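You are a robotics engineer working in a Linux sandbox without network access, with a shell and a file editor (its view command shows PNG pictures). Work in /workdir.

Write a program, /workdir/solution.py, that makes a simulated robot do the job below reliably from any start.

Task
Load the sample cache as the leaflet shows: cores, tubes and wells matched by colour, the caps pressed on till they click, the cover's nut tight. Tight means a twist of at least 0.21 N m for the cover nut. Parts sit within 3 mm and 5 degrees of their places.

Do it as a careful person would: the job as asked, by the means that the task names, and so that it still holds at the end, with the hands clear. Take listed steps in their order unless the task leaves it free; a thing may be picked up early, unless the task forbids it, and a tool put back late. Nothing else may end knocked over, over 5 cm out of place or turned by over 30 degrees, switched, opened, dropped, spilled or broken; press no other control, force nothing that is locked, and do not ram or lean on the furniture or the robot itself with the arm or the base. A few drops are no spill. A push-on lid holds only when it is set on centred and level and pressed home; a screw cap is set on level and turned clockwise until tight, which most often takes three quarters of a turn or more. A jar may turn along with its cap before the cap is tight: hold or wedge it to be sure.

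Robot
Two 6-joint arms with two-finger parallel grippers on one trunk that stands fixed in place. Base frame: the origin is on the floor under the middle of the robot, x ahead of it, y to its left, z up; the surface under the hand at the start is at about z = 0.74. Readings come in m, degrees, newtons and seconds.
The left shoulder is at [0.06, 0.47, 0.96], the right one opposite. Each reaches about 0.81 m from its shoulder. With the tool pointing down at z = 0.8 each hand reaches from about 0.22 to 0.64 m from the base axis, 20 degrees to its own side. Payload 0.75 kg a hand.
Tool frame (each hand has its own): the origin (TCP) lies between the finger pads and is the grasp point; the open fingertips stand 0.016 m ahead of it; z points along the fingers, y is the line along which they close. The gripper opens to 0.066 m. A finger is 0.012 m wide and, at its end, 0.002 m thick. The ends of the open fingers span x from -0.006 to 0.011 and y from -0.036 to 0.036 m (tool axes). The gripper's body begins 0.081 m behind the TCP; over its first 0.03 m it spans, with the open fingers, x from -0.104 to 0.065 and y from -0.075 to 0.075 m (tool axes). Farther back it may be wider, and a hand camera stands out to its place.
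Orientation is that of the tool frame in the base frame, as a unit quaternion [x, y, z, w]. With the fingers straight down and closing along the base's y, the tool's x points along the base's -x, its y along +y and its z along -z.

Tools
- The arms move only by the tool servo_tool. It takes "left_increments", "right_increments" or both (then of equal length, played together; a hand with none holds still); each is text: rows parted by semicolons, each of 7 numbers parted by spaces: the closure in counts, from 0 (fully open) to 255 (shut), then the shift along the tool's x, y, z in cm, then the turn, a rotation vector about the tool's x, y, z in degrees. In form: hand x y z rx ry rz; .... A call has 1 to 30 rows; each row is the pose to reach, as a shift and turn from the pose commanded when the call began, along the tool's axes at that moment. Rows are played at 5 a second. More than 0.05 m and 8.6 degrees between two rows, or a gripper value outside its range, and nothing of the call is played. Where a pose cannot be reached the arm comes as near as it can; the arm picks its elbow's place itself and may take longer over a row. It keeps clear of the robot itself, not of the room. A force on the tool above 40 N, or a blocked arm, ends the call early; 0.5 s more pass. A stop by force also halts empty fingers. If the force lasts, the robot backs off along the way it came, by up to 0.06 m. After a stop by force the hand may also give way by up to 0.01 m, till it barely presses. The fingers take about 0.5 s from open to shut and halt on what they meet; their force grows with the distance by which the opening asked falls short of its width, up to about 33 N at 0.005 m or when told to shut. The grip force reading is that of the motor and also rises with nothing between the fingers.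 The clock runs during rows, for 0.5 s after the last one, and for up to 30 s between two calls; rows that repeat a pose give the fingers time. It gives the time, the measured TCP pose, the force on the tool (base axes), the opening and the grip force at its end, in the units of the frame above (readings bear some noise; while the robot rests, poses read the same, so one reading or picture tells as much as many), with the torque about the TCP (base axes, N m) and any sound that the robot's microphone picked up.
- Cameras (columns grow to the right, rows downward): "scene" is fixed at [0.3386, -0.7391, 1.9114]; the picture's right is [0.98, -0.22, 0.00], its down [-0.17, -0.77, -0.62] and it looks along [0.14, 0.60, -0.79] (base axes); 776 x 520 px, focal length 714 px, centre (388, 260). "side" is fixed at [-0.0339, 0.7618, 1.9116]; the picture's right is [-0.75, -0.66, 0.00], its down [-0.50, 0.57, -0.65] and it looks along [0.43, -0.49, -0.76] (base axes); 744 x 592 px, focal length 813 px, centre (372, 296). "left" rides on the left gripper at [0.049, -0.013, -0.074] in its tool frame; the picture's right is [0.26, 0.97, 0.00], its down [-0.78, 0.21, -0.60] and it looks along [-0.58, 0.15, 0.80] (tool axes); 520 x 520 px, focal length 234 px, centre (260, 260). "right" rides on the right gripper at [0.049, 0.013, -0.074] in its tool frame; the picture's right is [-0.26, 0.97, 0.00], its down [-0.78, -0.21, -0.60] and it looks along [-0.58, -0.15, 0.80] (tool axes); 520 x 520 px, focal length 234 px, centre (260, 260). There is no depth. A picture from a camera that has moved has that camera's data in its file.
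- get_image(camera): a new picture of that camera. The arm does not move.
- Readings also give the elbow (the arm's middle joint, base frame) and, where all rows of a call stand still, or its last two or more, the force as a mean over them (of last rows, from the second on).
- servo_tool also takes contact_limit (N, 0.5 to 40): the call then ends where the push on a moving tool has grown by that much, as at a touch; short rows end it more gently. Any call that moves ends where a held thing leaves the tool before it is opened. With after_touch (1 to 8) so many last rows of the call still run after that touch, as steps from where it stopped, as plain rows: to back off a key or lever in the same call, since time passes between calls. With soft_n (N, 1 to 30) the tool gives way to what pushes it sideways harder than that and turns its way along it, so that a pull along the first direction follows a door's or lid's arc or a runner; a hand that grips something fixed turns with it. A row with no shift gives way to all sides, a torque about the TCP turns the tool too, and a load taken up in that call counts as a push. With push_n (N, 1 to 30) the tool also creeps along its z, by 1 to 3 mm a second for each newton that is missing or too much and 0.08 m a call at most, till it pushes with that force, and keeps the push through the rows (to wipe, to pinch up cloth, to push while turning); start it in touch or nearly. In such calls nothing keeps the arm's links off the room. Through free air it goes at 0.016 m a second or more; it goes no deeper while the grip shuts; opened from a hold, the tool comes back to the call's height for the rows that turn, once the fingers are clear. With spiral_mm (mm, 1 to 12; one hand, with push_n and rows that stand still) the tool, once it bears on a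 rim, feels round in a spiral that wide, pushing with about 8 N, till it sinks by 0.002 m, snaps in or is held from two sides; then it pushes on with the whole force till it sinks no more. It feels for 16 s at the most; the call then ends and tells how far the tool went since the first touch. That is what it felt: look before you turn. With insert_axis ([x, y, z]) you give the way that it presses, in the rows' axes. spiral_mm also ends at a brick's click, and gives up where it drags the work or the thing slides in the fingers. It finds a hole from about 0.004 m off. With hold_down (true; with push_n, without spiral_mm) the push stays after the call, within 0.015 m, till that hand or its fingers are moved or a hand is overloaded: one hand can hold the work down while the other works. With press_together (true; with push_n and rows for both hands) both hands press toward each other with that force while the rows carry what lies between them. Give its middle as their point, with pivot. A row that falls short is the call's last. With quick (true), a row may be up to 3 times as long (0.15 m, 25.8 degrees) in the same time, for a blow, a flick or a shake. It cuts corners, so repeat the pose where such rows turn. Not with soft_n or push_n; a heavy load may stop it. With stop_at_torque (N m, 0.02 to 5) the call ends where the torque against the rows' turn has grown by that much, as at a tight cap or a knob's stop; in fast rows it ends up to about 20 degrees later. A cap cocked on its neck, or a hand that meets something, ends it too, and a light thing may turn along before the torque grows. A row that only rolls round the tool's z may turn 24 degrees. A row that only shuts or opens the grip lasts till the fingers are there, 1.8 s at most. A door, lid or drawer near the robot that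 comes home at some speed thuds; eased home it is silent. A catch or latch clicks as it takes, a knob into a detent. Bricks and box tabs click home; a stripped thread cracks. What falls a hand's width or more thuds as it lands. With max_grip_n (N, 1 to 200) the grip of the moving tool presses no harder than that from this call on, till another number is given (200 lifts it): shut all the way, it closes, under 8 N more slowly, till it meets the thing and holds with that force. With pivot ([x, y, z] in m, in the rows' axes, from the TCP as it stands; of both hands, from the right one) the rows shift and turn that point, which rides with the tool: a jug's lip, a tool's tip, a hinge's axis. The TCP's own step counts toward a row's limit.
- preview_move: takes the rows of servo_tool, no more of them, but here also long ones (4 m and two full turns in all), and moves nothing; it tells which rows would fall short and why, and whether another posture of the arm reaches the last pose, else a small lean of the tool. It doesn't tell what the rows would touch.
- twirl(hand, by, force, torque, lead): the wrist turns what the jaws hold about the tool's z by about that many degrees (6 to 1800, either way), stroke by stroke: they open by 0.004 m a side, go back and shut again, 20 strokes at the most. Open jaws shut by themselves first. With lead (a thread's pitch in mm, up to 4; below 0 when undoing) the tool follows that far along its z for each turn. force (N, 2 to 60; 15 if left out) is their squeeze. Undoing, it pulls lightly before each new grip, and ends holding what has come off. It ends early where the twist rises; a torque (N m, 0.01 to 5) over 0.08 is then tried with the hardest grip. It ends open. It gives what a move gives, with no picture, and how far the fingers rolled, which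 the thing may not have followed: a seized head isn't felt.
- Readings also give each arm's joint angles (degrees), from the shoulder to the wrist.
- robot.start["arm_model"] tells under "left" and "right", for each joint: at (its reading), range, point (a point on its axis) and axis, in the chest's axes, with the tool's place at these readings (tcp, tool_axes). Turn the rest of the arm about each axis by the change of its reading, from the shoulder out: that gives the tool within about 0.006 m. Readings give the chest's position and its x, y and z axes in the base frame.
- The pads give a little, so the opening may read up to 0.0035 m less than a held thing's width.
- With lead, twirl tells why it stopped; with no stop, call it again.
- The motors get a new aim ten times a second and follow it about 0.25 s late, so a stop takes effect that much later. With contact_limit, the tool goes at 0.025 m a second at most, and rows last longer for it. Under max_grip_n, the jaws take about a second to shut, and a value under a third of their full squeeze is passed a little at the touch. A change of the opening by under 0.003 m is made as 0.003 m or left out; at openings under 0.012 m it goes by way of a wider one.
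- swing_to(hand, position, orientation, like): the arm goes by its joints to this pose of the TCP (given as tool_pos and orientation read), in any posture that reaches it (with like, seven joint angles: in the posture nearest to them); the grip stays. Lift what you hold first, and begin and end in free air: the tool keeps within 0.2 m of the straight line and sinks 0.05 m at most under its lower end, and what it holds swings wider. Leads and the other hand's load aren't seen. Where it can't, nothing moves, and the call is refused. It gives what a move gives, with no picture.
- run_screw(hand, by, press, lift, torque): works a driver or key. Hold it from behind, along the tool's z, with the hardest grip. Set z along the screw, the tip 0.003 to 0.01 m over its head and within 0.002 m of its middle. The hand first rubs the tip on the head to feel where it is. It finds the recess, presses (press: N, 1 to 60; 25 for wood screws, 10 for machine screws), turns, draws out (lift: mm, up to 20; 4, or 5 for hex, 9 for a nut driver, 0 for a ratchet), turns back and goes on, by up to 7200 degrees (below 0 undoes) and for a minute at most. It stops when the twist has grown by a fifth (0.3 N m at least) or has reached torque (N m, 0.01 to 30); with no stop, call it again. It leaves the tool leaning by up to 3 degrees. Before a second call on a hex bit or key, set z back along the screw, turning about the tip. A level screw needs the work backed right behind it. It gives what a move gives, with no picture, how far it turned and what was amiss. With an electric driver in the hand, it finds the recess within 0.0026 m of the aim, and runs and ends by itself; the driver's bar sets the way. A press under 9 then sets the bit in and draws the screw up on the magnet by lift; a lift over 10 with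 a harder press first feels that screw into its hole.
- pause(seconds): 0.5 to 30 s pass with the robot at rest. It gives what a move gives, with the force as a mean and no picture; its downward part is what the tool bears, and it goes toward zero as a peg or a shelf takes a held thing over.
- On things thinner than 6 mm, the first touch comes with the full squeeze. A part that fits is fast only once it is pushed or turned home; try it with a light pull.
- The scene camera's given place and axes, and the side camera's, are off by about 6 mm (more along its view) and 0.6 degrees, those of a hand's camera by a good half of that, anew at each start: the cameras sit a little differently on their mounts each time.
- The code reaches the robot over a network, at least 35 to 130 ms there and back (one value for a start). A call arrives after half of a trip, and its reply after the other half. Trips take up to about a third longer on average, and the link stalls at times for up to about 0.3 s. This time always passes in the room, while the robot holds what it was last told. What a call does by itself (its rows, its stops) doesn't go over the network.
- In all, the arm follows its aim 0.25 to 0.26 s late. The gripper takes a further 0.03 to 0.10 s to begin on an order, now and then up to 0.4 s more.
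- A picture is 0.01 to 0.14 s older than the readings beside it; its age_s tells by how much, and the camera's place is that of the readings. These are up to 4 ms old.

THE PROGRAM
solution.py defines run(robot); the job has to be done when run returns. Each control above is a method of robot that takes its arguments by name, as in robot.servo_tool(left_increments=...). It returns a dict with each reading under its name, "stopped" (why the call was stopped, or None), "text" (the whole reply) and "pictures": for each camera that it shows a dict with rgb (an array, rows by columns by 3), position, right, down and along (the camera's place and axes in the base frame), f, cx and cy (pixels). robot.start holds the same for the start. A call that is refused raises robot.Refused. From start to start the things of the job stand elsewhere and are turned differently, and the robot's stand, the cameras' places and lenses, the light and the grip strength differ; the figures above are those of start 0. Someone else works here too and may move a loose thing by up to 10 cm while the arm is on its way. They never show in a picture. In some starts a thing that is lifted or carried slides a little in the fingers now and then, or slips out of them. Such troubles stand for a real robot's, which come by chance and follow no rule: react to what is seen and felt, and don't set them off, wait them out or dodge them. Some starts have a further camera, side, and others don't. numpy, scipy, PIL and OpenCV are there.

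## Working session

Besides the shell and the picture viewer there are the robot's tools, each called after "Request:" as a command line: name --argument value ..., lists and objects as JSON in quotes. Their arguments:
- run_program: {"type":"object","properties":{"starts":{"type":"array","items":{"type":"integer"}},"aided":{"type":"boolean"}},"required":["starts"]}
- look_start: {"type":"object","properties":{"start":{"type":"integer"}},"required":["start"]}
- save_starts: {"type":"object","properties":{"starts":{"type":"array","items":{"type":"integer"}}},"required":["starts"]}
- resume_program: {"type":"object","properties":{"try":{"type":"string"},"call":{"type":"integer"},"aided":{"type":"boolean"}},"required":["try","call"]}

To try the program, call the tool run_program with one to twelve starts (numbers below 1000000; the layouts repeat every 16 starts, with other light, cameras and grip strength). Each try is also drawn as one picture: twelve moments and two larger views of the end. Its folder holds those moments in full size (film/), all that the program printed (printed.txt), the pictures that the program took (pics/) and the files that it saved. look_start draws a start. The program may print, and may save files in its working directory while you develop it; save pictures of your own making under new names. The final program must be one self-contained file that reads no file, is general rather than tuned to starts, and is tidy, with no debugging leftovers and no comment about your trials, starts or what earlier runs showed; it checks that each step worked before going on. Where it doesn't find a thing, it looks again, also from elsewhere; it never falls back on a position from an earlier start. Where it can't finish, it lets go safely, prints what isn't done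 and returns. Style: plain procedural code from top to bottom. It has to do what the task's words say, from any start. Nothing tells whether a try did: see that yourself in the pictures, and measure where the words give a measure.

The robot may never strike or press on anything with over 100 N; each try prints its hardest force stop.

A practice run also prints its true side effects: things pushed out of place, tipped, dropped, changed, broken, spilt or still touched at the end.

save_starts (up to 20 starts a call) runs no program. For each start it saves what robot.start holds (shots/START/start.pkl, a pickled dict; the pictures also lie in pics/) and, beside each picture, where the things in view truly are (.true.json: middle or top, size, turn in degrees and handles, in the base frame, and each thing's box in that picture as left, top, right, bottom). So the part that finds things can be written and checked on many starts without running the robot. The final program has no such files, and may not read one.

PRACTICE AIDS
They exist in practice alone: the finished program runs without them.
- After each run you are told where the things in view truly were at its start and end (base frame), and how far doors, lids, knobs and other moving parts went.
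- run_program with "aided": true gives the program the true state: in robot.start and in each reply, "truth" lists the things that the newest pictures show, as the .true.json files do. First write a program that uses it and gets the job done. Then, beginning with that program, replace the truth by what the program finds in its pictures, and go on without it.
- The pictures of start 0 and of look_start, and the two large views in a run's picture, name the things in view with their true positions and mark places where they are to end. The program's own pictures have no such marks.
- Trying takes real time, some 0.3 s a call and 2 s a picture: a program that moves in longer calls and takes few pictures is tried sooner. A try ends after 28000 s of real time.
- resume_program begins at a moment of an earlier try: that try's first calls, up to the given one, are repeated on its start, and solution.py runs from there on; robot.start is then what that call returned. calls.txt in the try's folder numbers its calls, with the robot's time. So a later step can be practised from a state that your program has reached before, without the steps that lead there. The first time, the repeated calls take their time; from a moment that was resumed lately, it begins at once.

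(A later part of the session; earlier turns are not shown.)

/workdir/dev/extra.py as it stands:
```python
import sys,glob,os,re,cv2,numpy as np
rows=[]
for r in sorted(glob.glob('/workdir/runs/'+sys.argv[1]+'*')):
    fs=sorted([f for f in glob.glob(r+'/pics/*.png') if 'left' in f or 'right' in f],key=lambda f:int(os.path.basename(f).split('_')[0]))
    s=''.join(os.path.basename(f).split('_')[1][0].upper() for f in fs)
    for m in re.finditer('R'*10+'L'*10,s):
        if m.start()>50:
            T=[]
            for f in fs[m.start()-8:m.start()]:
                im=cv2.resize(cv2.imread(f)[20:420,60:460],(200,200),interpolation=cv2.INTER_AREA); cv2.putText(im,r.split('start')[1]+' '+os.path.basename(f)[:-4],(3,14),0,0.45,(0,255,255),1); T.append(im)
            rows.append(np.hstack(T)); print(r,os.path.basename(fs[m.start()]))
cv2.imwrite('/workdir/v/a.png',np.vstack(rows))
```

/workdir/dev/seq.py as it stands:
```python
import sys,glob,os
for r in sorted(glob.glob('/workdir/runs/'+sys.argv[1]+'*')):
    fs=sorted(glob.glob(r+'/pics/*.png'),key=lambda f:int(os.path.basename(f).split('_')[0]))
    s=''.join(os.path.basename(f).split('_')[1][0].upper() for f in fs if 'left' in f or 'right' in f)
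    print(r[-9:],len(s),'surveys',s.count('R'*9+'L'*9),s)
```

View /workdir/v/b.png

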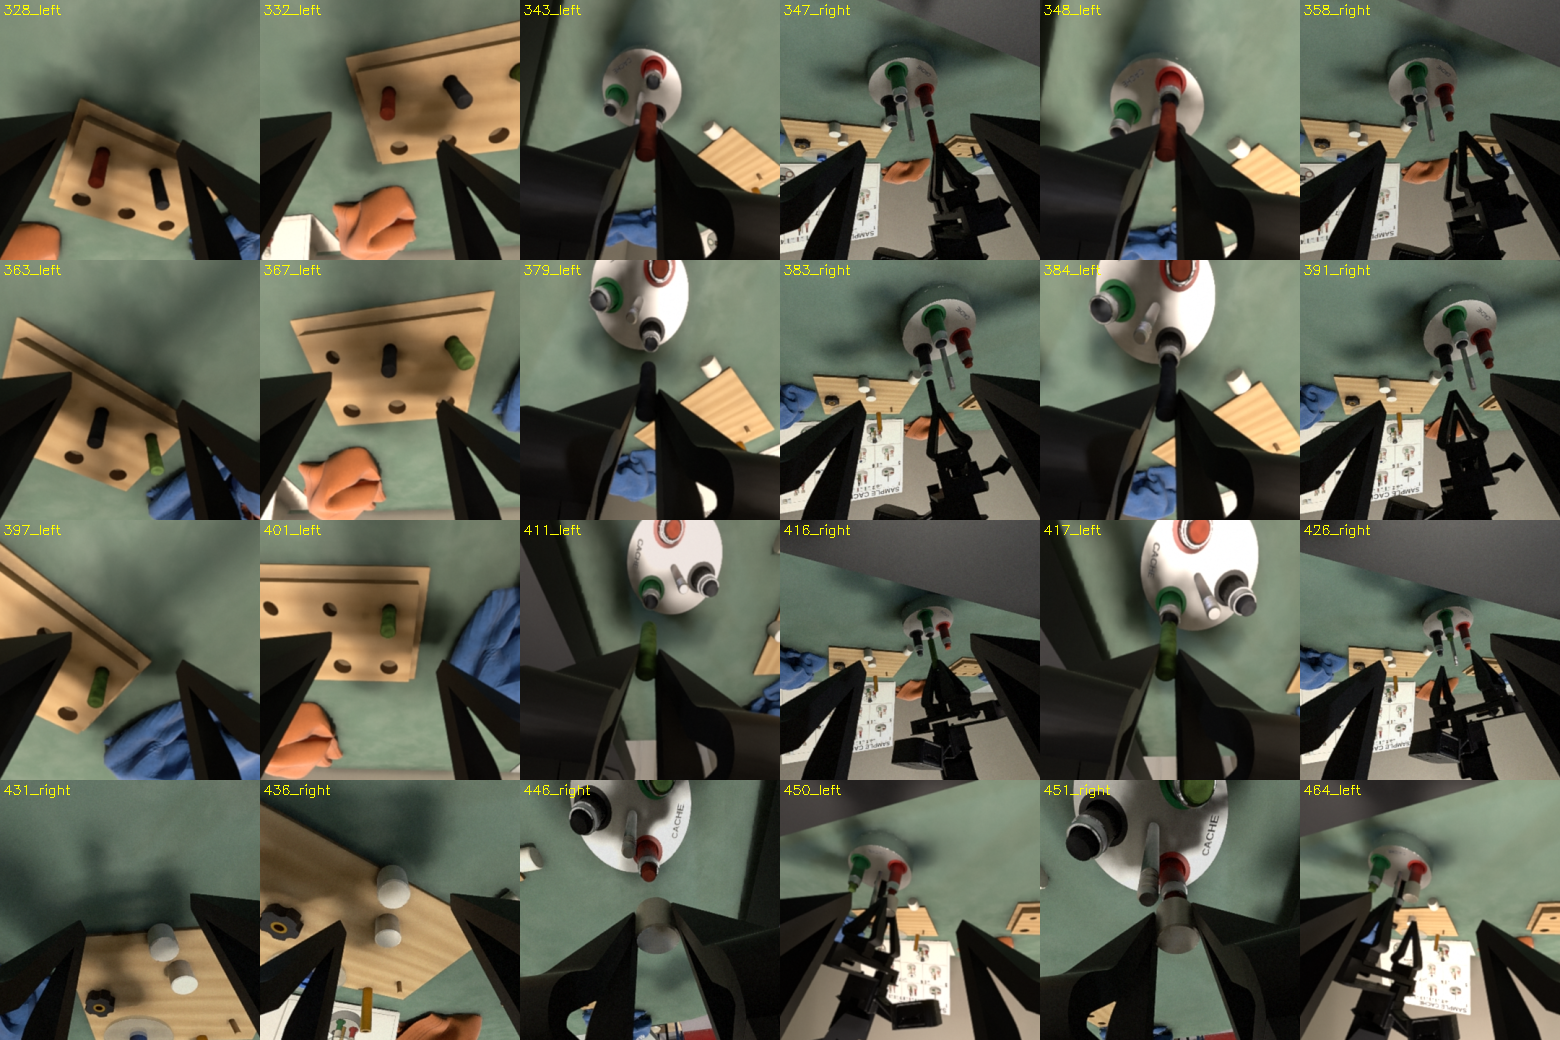

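```bash
cd /workdir; for x in "7313 258 274" "7317 434 444" "7318 326 341" "7318 744 756"; do set -- $x; echo "== $1"; sed -n "$(($2-2)),$3p" runs/026_start$1/calls.txt | tr '\n' ';' ; echo; done; python3 - <<'E'
import glob,os,cv2,numpy as np
def pics(s):
    return sorted([f for f in glob.glob(f'runs/026_start{s}/pics/*.png') if 'left' in f or 'right' in f],key=lambda f:int(os.path.basename(f).split('_')[0]))
num=lambda f:int(os.path.basename(f).split('_')[0])
rows=[]
for s,n in ((7313,274),(7317,443),(7318,341),(7318,756)):
    fs=pics(s); i=[num(f) for f in fs].index(n); T=[]
    for f in fs[i-2:i]+fs[i+20:i+24]:
        im=cv2.resize(cv2.imread(f)[0:440,40:480],(260,260),interpolation=cv2.INTER_AREA); cv2.putText(im,f'{s} '+os.path.basename(f)[:-4],(3,14),0,0.45,(0,255,255),1); T.append(im)
    rows.append(np.hstack(T))
cv2.imwrite('v/a.png',np.vstack(rows))
E
```

```text
== 7313
256 316.2 s get_image;257 317.9 s swing_to;258 318.9 s servo_tool;259 319.0 s get_image;260 321.0 s swing_to;261 322.0 s servo_tool;262 322.2 s get_image;263 324.3 s swing_to;264 325.3 s servo_tool;265 325.4 s get_image;266 327.4 s swing_to;267 328.5 s servo_tool;268 328.6 s get_image;269 330.6 s swing_to;270 332.0 s swing_to;271 333.1 s servo_tool;272 333.2 s get_image;273 335.0 s swing_to;274 336.0 s servo_tool;
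== 7317
432 517.3 s swing_to;433 518.4 s servo_tool;434 518.4 s get_image;435 519.6 s swing_to;436 520.6 s servo_tool;437 520.6 s get_image;438 522.1 s swing_to;439 523.1 s servo_tool;440 523.2 s get_image;441 524.9 s swing_to;442 525.8 s servo_tool;443 525.9 s get_image;444 527.4 s swing_to;
== 7318
324 391.4 s get_image;325 393.4 s swing_to;326 394.4 s servo_tool;327 394.5 s get_image;328 396.4 s swing_to;329 397.3 s servo_tool;330 397.4 s get_image;331 399.2 s swing_to;332 400.6 s swing_to;333 401.5 s servo_tool;334 401.6 s get_image;335 403.3 s swing_to;336 404.3 s servo_tool;337 404.4 s get_image;338 405.5 s swing_to;339 406.5 s servo_tool;340 406.5 s get_image;341 408.1 s swing_to;
== 7318
742 939.2 s get_image;743 940.8 s swing_to;744 941.8 s servo_tool;745 941.9 s get_image;746 943.4 s swing_to;747 944.4 s servo_tool;748 944.5 s get_image;749 946.4 s swing_to;750 947.4 s servo_tool;751 947.5 s get_image;752 949.6 s swing_to;753 950.8 s servo_tool;754 950.8 s get_image;755 952.8 s swing_to;756 953.8 s servo_tool;
```

View /workdir/v/a.png

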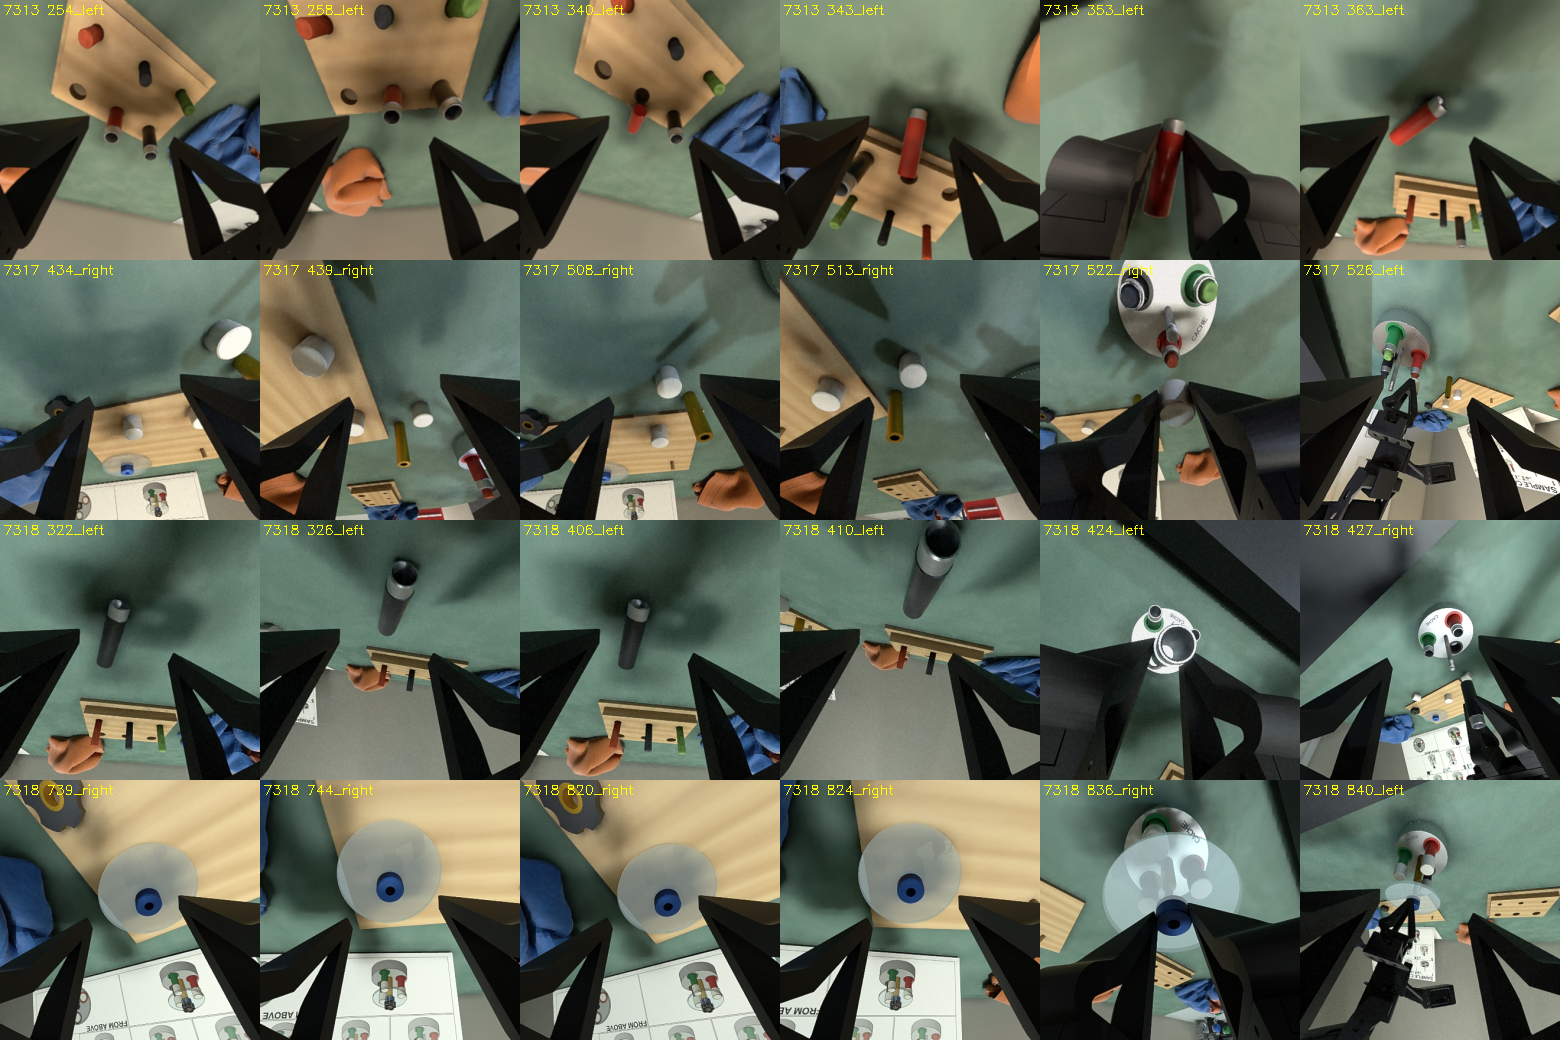

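```bash
cd /workdir; python3 - <<'E'
import glob,os
num=lambda f:int(os.path.basename(f).split('_')[0])
for s,n in ((7313,274),(7317,443),(7318,341),(7318,756)):
    fs=sorted([f for f in glob.glob(f'runs/026_start{s}/pics/*.png') if ('left' in f or 'right' in f) and num(f)>0],key=num)
    C=[l.split() for l in open(f'runs/026_start{s}/calls.txt')]; G=[i for i,c in enumerate(C) if c[3]=='get_image']
    i=[num(f) for f in fs].index(n); print(s,len(fs),len(G),' '.join(f'{c[1]}:{c[3][:5]}' for c in C[G[i-1]:G[i]+1]))
E
cat runs/026_start7318/printed.txt; cmp solution.py runs/026_start7318/solution.py && echo same
```

```text
7313 156 156 281.1:get_i 282.6:servo 284.1:servo 285.9:servo 287.2:servo 288.4:servo 289.7:servo 291.5:servo 293.4:servo 294.6:servo 296.4:servo 297.7:servo 299.7:swing 301.0:swing 302.1:servo 302.2:get_i
7317 155 155 481.6:get_i 483.4:servo 485.5:swing 486.5:servo 486.5:get_i
7318 184 184 353.5:get_i 355.0:servo 356.4:servo 358.0:servo 359.2:servo 360.3:servo 361.5:servo 363.4:servo 364.6:servo 366.4:servo 367.5:servo 370.5:swing 371.8:swing 372.8:servo 372.8:get_i
7318 184 184 882.9:get_i 884.4:servo 885.8:servo 887.6:servo 888.7:servo 889.9:servo 891.7:servo 892.9:servo 894.7:servo 895.9:servo 897.7:swing 898.7:servo 898.7:get_i
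The cache is loaded, the caps have clicked and the nut is twisted down with 0.38 N m.
same
```

View /workdir/runs/026_start7318/film.png

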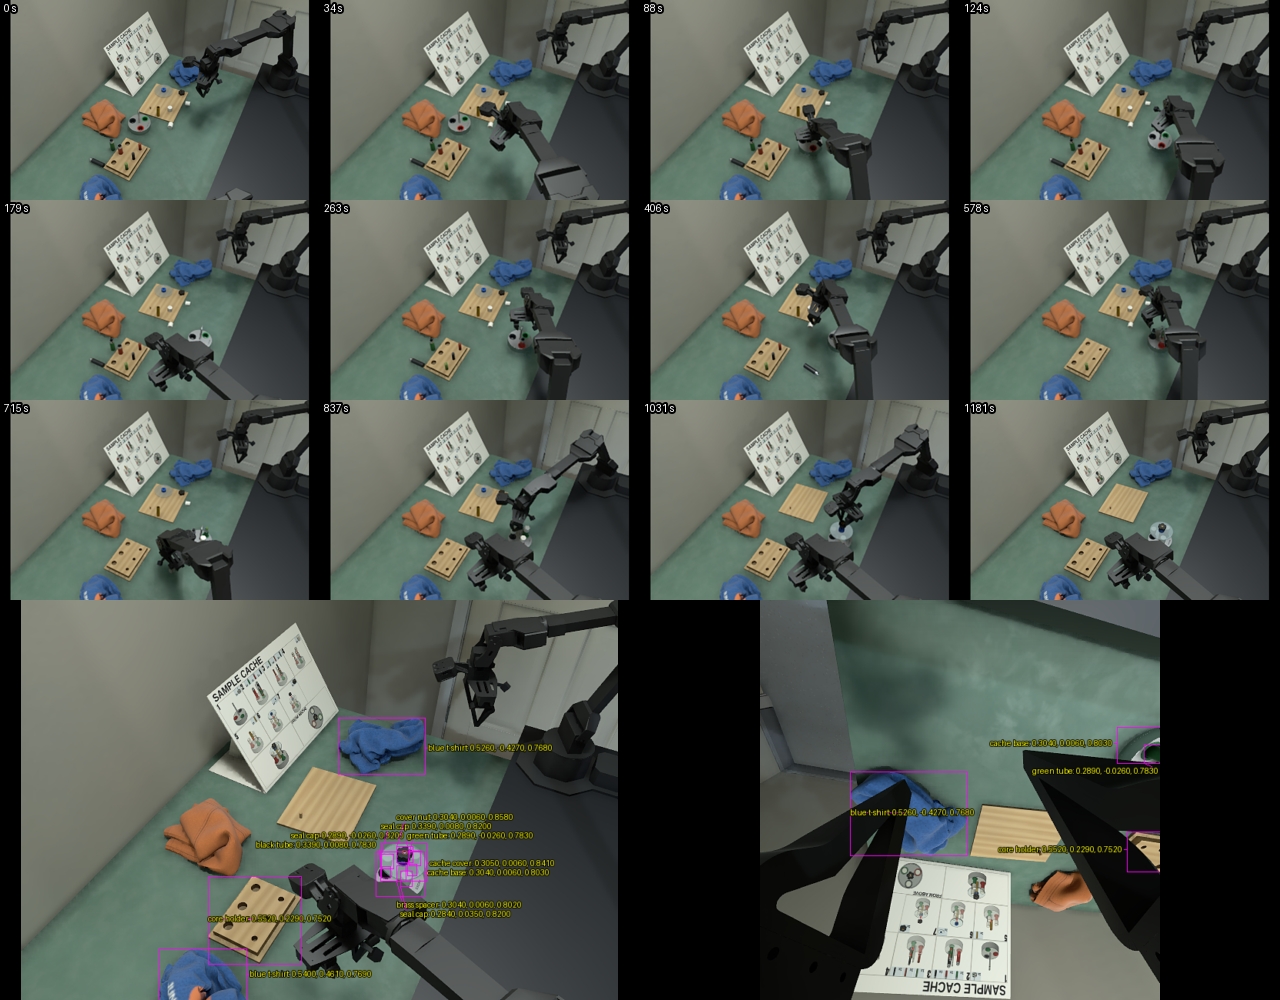

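Request:
run_program --starts '[7320,7321,7322,7323]'

```text
start 7320: the program ran to its end; ended at 916 s after 692 calls; force stops 0; side effects: none; picture: runs/027_start7320/film.png
truly, at the start (base frame, m): cache base middle [0.604, 0.066, 0.803], turned -89.0 degrees; black tube middle [0.584, 0.283, 0.783], turned 91.0 degrees; black basalt core middle [0.519, 0.227, 0.777], turned 91.0 degrees; red tube middle [0.632, 0.208, 0.775], turned 4.0 degrees; red sandstone core middle [0.519, 0.172, 0.777], turned 91.0 degrees; green tube middle [0.585, 0.173, 0.783], turned 91.0 degrees; green olivine core middle [0.518, 0.282, 0.777], turned 91.0 degrees; brass spacer middle [0.488, -0.008, 0.747], turned -168.0 degrees; cache cover middle [0.639, -0.195, 0.756], turned 168.0 degrees; seal cap middle [0.513, -0.084, 0.76], turned -55.0 degrees; seal cap middle [0.508, -0.147, 0.76], turned 89.0 degrees; seal cap middle [0.434, -0.161, 0.752], turned -100.0 degrees; cover nut middle [0.539, -0.215, 0.756], turned -57.0 degrees; cap board middle [0.558, -0.155, 0.753], turned -90.0 degrees; core holder middle [0.552, 0.227, 0.752], turned -89.0 degrees; blue t-shirt middle [0.54, 0.46, 0.769], its own corners (two of the hem, then the upper outer ends) [[0.642, 0.412, 0.742], [0.543, 0.524, 0.741], [0.543, 0.503, 0.76], [0.576, 0.381, 0.741]], the middle of its top edge [0.472, 0.483, 0.745], 21% lying open
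truly, at the end (base frame, m): cache base middle [0.311, 0.003, 0.803], turned -78.0 degrees; black tube middle [0.346, 0.011, 0.783], turned 118.0 degrees; black basalt core middle [0.346, 0.011, 0.799], turned 89.0 degrees; red tube middle [0.288, 0.029, 0.783], turned -34.0 degrees; red sandstone core middle [0.288, 0.029, 0.799], turned 65.0 degrees; green tube middle [0.301, -0.03, 0.783], turned 13.0 degrees; green olivine core middle [0.301, -0.03, 0.799], turned 41.0 degrees; brass spacer middle [0.311, 0.004, 0.802], turned -1.0 degrees; cache cover middle [0.311, 0.003, 0.841], turned -162.0 degrees; seal cap middle [0.288, 0.029, 0.82], turned 24.0 degrees; seal cap middle [0.301, -0.03, 0.82], turned 109.0 degrees; seal cap middle [0.346, 0.011, 0.82], turned -117.0 degrees; cover nut middle [0.311, 0.003, 0.858], turned -1.0 degrees; blue t-shirt middle [0.526, -0.427, 0.768], its own corners (two of the hem, then the upper outer ends) [[0.548, -0.345, 0.742], [0.625, -0.51, 0.749], [0.502, -0.484, 0.741], [0.509, -0.4, 0.741]], the middle of its top edge [0.506, -0.492, 0.743], 20% lying open; blue t-shirt middle [0.54, 0.46, 0.769], its own corners (two of the hem, then the upper outer ends) [[0.642, 0.412, 0.742], [0.543, 0.524, 0.741], [0.543, 0.503, 0.76], [0.576, 0.381, 0.741]], the middle of its top edge [0.472, 0.483, 0.745], 21% lying open; core holder middle [0.55, 0.228, 0.752], turned -89.0 degrees
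The cache is loaded, the caps have clicked and the nut is twisted down with 0.38 N m.

start 7321: the program ran to its end; ended at 901 s after 666 calls; force stops 0; side effects: none; picture: runs/027_start7321/film.png
truly, at the start (base frame, m): cache base middle [0.556, -0.06, 0.803], turned -89.0 degrees; black tube middle [0.577, 0.266, 0.759], turned 117.0 degrees; black basalt core middle [0.514, 0.138, 0.777], turned 81.0 degrees; red tube middle [0.579, 0.128, 0.783], turned 81.0 degrees; red sandstone core middle [0.505, 0.084, 0.777], turned 81.0 degrees; green tube middle [0.57, 0.074, 0.783], turned 81.0 degrees; green olivine core middle [0.522, 0.193, 0.777], turned 81.0 degrees; brass spacer middle [0.448, -0.161, 0.77], turned 48.0 degrees; cache cover middle [0.612, -0.304, 0.756], turned 90.0 degrees; seal cap middle [0.566, -0.191, 0.76], turned -131.0 degrees; seal cap middle [0.484, -0.242, 0.76], turned 77.0 degrees; seal cap middle [0.512, -0.288, 0.76], turned 90.0 degrees; cover nut middle [0.511, -0.348, 0.756], turned 90.0 degrees; cap board middle [0.577, -0.259, 0.753], turned -90.0 degrees; core holder middle [0.546, 0.133, 0.752], turned -99.0 degrees; blue t-shirt middle [0.54, 0.362, 0.768], its own corners (two of the hem, then the upper outer ends) [[0.642, 0.313, 0.742], [0.543, 0.424, 0.741], [0.543, 0.404, 0.76], [0.579, 0.281, 0.741]], the middle of its top edge [0.472, 0.383, 0.745], 21% lying open
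truly, at the end (base frame, m): cache base middle [0.296, -0.001, 0.803], turned -115.0 degrees; black tube middle [0.328, -0.016, 0.783], turned -129.0 degrees; black basalt core middle [0.327, -0.016, 0.799], turned 58.0 degrees; red tube middle [0.293, 0.034, 0.783], turned 52.0 degrees; red sandstone core middle [0.293, 0.034, 0.799], turned 57.0 degrees; green tube middle [0.267, -0.021, 0.783], turned 81.0 degrees; green olivine core middle [0.267, -0.021, 0.799], turned 101.0 degrees; brass spacer middle [0.296, -0.001, 0.802], turned 81.0 degrees; cache cover middle [0.296, -0.001, 0.841], turned 130.0 degrees; seal cap middle [0.267, -0.021, 0.82], turned -98.0 degrees; seal cap middle [0.293, 0.034, 0.82], turned 141.0 degrees; seal cap middle [0.328, -0.016, 0.82], turned -179.0 degrees; cover nut middle [0.296, -0.001, 0.858], turned -28.0 degrees; blue t-shirt middle [0.54, 0.362, 0.768], its own corners (two of the hem, then the upper outer ends) [[0.642, 0.313, 0.742], [0.543, 0.424, 0.741], [0.543, 0.404, 0.76], [0.579, 0.281, 0.741]], the middle of its top edge [0.472, 0.383, 0.745], 21% lying open; blue t-shirt middle [0.526, -0.527, 0.768], its own corners (two of the hem, then the upper outer ends) [[0.548, -0.445, 0.742], [0.626, -0.61, 0.749], [0.503, -0.584, 0.741], [0.509, -0.5, 0.741]], the middle of its top edge [0.506, -0.592, 0.743], 20% lying open; cap board middle [0.577, -0.259, 0.753], turned -90.0 degrees
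The cache is loaded, the caps have clicked and the nut is twisted down with 0.39 N m.

start 7322: the program ran to its end; ended at 1011 s after 764 calls; force stops 0; side effects: none; picture: runs/027_start7322/film.png
truly, at the start (base frame, m): cache base middle [0.582, 0.044, 0.803], turned -93.0 degrees; black tube middle [0.569, 0.292, 0.783], turned 96.0 degrees; black basalt core middle [0.509, 0.23, 0.777], turned 96.0 degrees; red tube middle [0.575, 0.237, 0.783], turned 96.0 degrees; red sandstone core middle [0.515, 0.175, 0.777], turned 96.0 degrees; green tube middle [0.581, 0.182, 0.783], turned 96.0 degrees; green olivine core middle [0.503, 0.284, 0.777], turned 96.0 degrees; brass spacer middle [0.449, -0.204, 0.77], turned -49.0 degrees; cache cover middle [0.631, -0.21, 0.756], turned -157.0 degrees; seal cap middle [0.477, -0.017, 0.752], turned -1.0 degrees; seal cap middle [0.549, -0.105, 0.76], turned 10.0 degrees; seal cap middle [0.485, -0.125, 0.76], turned 136.0 degrees; cover nut middle [0.452, -0.269, 0.75], turned -91.0 degrees; core holder middle [0.542, 0.233, 0.752], turned -84.0 degrees; blue t-shirt middle [0.54, 0.46, 0.769], its own corners (two of the hem, then the upper outer ends) [[0.642, 0.412, 0.742], [0.543, 0.524, 0.741], [0.543, 0.503, 0.76], [0.576, 0.381, 0.741]], the middle of its top edge [0.472, 0.483, 0.745], 21% lying open; cap board middle [0.558, -0.155, 0.753], turned -90.0 degrees
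truly, at the end (base frame, m): cache base middle [0.288, 0.003, 0.803], turned -89.0 degrees; black tube middle [0.323, 0.003, 0.783], turned 99.0 degrees; black basalt core middle [0.324, 0.003, 0.799], turned 92.0 degrees; red tube middle [0.27, 0.032, 0.783], turned 64.0 degrees; red sandstone core middle [0.271, 0.032, 0.799], turned 72.0 degrees; green tube middle [0.271, -0.028, 0.783], turned -1.0 degrees; green olivine core middle [0.27, -0.028, 0.799], turned 24.0 degrees; brass spacer middle [0.288, 0.002, 0.802], turned -94.0 degrees; cache cover middle [0.289, 0.002, 0.841], turned -115.0 degrees; seal cap middle [0.323, 0.003, 0.82], turned -114.0 degrees; seal cap middle [0.271, -0.028, 0.82], turned 35.0 degrees; seal cap middle [0.27, 0.032, 0.82], turned 168.0 degrees; cover nut middle [0.288, 0.003, 0.858], turned -170.0 degrees; blue t-shirt middle [0.526, -0.427, 0.768], its own corners (two of the hem, then the upper outer ends) [[0.548, -0.345, 0.742], [0.625, -0.51, 0.749], [0.502, -0.484, 0.741], [0.509, -0.4, 0.741]], the middle of its top edge [0.506, -0.492, 0.743], 20% lying open; blue t-shirt middle [0.54, 0.46, 0.769], its own corners (two of the hem, then the upper outer ends) [[0.642, 0.412, 0.742], [0.543, 0.524, 0.741], [0.543, 0.503, 0.76], [0.576, 0.381, 0.741]], the middle of its top edge [0.472, 0.483, 0.745], 21% lying open; core holder middle [0.542, 0.233, 0.752], turned -84.0 degrees
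The cache is loaded, the caps have clicked and the nut is twisted down with 0.36 N m.

start 7323: the program ran to its end; ended at 1044 s after 804 calls; force stops 0; side effects: none; picture: runs/027_start7323/film.png
truly, at the start (base frame, m): cache base middle [0.554, 0.045, 0.803], turned -97.0 degrees; black tube middle [0.575, 0.37, 0.76], turned 178.0 degrees; black basalt core middle [0.534, 0.24, 0.777], turned 93.0 degrees; red tube middle [0.6, 0.244, 0.783], turned 93.0 degrees; red sandstone core middle [0.537, 0.185, 0.777], turned 93.0 degrees; green tube middle [0.671, 0.186, 0.75], turned -93.0 degrees; green olivine core middle [0.531, 0.295, 0.777], turned 93.0 degrees; brass spacer middle [0.544, -0.091, 0.778], turned 85.0 degrees; cache cover middle [0.664, -0.199, 0.756], turned -18.0 degrees; seal cap middle [0.509, -0.099, 0.76], turned 90.0 degrees; seal cap middle [0.51, -0.154, 0.76], turned 90.0 degrees; seal cap middle [0.51, -0.209, 0.76], turned 90.0 degrees; cover nut middle [0.511, -0.269, 0.756], turned 90.0 degrees; core holder middle [0.567, 0.242, 0.752], turned -87.0 degrees; blue t-shirt middle [0.54, 0.462, 0.768], its own corners (two of the hem, then the upper outer ends) [[0.642, 0.413, 0.742], [0.543, 0.524, 0.741], [0.543, 0.503, 0.76], [0.58, 0.381, 0.741]], the middle of its top edge [0.472, 0.483, 0.745], 20% lying open; cap board middle [0.575, -0.179, 0.753], turned -90.0 degrees
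truly, at the end (base frame, m): cache base middle [0.302, -0.003, 0.803], turned -64.0 degrees; black tube middle [0.334, 0.012, 0.783], turned -92.0 degrees; black basalt core middle [0.335, 0.012, 0.799], turned 7.0 degrees; red tube middle [0.273, 0.016, 0.783], turned 36.0 degrees; red sandstone core middle [0.273, 0.016, 0.799], turned 46.0 degrees; green tube middle [0.3, -0.038, 0.783], turned -97.0 degrees; green olivine core middle [0.3, -0.038, 0.799], turned 53.0 degrees; brass spacer middle [0.302, -0.003, 0.802], turned 156.0 degrees; cache cover middle [0.302, -0.003, 0.841], turned 37.0 degrees; seal cap middle [0.273, 0.016, 0.82], turned 52.0 degrees; seal cap middle [0.3, -0.038, 0.82], turned 106.0 degrees; seal cap middle [0.334, 0.012, 0.82], turned 89.0 degrees; cover nut middle [0.302, -0.003, 0.858], turned -101.0 degrees; blue t-shirt middle [0.526, -0.427, 0.768], its own corners (two of the hem, then the upper outer ends) [[0.548, -0.345, 0.742], [0.625, -0.51, 0.749], [0.502, -0.484, 0.741], [0.509, -0.4, 0.741]], the middle of its top edge [0.506, -0.492, 0.743], 20% lying open; blue t-shirt middle [0.54, 0.462, 0.768], its own corners (two of the hem, then the upper outer ends) [[0.642, 0.413, 0.742], [0.543, 0.524, 0.741], [0.543, 0.503, 0.76], [0.58, 0.381, 0.741]], the middle of its top edge [0.472, 0.483, 0.745], 21% lying open; core holder middle [0.565, 0.242, 0.752], turned -87.0 degrees
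The cache is loaded, the caps have clicked and the nut is twisted down with 0.39 N m.
```

```bash
cd /workdir; python3 - <<'E'
import numpy as np
R={7320:((.311,.003,-78),(.346,.011),(.288,.029),(.301,-.03)),7321:((.296,-.001,-115),(.328,-.016),(.293,.034),(.267,-.021)),
7322:((.288,.003,-89),(.323,.003),(.27,.032),(.271,-.028)),7323:((.302,-.003,-64),(.334,.012),(.273,.016),(.3,-.038))}
for s,(b,*T) in R.items():
    print(s,[round(float(np.hypot(*(np.array(t)-b[:2]-.035*np.array([np.cos(np.radians(b[2]+a)),np.sin(np.radians(b[2]+a))])))*1000),1) for t,a in zip(T,(90,210,330))])
E
python3 dev/seq.py 027 | cut -c1-260; python3 dev/extra.py 027; md5sum solution.py dev/final_026.py; python3 - <<'E'
import glob,os,re
num=lambda f:int(os.path.basename(f).split('_')[0])
for r in sorted(glob.glob('/workdir/runs/027*')):
    fs=sorted([f for f in glob.glob(r+'/pics/*.png') if ('left' in f or 'right' in f) and num(f)>0],key=num)
    s=''.join(os.path.basename(f).split('_')[1][0].upper() for f in fs)
    C=[l.split() for l in open(r+'/calls.txt')]; G=[i for i,c in enumerate(C) if c[3]=='get_image']
    for m in re.finditer('R'*10+'L'*10,s):
        if m.start()>50:
            i=m.start(); print(r[-4:],' '.join(f'{c[1]}:{c[3][:5]}' for c in C[G[i-1]:G[i]+1]))
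E
```

```text
7320 [1.1, 0.4, 0.9]
7321 [0.3, 0.1, 0.3]
7322 [0.6, 1.0, 0.4]
7323 [0.6, 0.6, 0.4]
start7320 139 surveys 2 LRRRRRRRRRRRLLLLLLLLLLLLLLLLLLLRRRRRRRRRRRRRRRRRLLLLLLLLLLLLLRLRLLLRLRLLLRLRLLLRLRLLLRLRLLLRLRRRRLRLRRRLRLRRRRRRRLRLRLRRRLLRLRRRLRLRRRLRLLL
start7321 137 surveys 2 LRRRRRRRRRRRLLLLLLLLLLRRLLLLLLLRRRRRRRRRRRRRRRRRLLLLLLLLLLLLLRLRLLLRLRLLLRRLLRRLRLLLRLRLLLRLRLLLRLRRRRLRLRRRLRLRRRLRLRRRLRLRRRLRLRRRLRLLL
start7322 158 surveys 3 LRRRRRRRRRRRLLLLLLLLLLLLLLLLLLLRRRRRRRRRRRRRRRRRLLLLLLLLLLLLRRRRRRRRRRLLLLLLLLLLLLLRLRLLLRLRLLLRLRLLLLRLRLLLRLRLLLRLRRRRLRLRRRLRLLLLLLLRLRRRRLRLRRRLRLRRRLRLLL
start7323 169 surveys 3 LRRRRRRRRRRRLLLLLLLLLLLLLLLLLLLRRRRRRRRRRRRRRRRRLLLLLLLLLLLLLRLRLLLLLLLLRLRLLLLLRRLRLLLRLRLLLRLRLLLLRLRRRRLRLRRRLRLRRRLRLRRRRRRRRRRRRLLLLLLLLLLRRRLLRLRRRLRRLRLRRRLRLRLRR
/workdir/runs/027_start7322 241_right.png
/workdir/runs/027_start7323 612_right.png
0b418309be267c3b00c8cf4ab7e82aa2  solution.py
0b418309be267c3b00c8cf4ab7e82aa2  dev/final_026.py
7322 227.8:get_i 229.2:servo 230.6:servo 232.4:servo 233.6:servo 235.4:servo 237.4:servo 239.1:servo 240.9:servo 242.1:servo 244.5:swing 245.8:swing 246.8:servo 246.8:get_i
7323 685.4:get_i 686.6:servo 688.0:servo 689.8:servo 691.0:servo 692.2:servo 694.0:servo 695.2:servo 696.9:servo 698.1:servo 699.7:swing 700.8:servo 700.9:get_i
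```

```bash
cd /workdir; python3 - <<'E'
import glob,os,cv2,numpy as np
num=lambda f:int(os.path.basename(f).split('_')[0])
rows=[]
for s,n in ((7322,241),(7323,612)):
    fs=sorted([f for f in glob.glob(f'runs/027_start{s}/pics/*.png') if 'left' in f or 'right' in f],key=num); i=[num(f) for f in fs].index(n); T=[]
    for f in fs[i-2:i]+fs[i+20:i+24]:
        im=cv2.resize(cv2.imread(f)[0:440,40:480],(260,260),interpolation=cv2.INTER_AREA); cv2.putText(im,f'{s} '+os.path.basename(f)[:-4],(3,14),0,0.45,(0,255,255),1); T.append(im)
    rows.append(np.hstack(T))
cv2.imwrite('v/a.png',np.vstack(rows))
E
```

```text
(no output)
```

View /workdir/v/a.png

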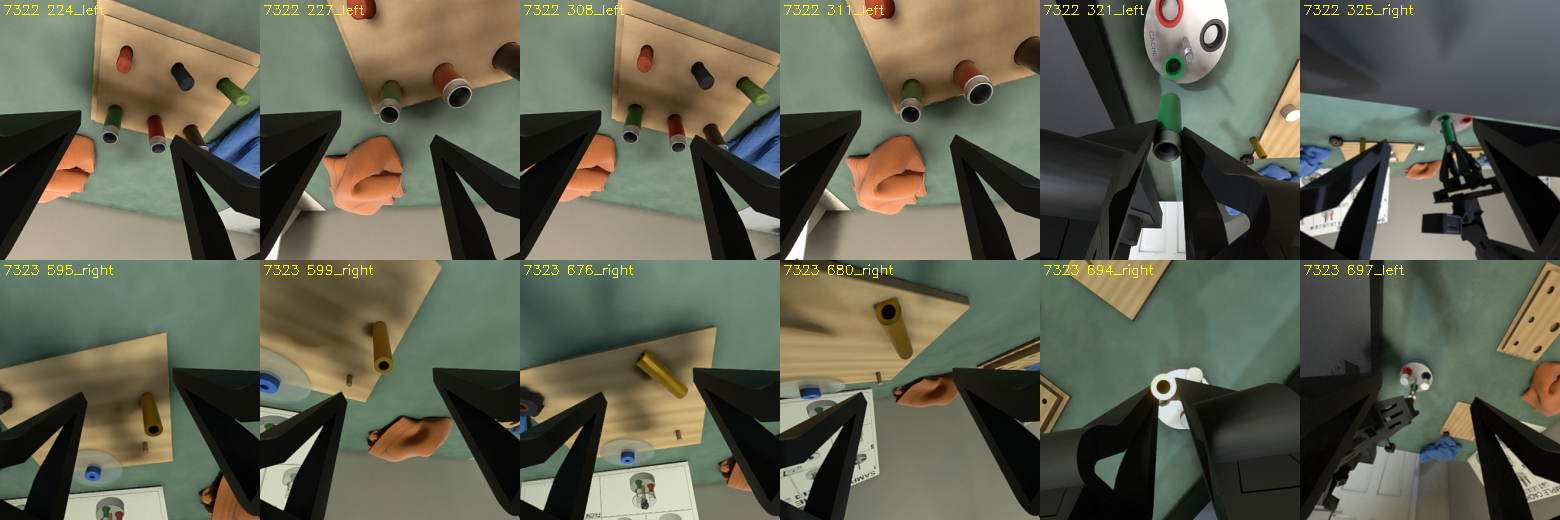

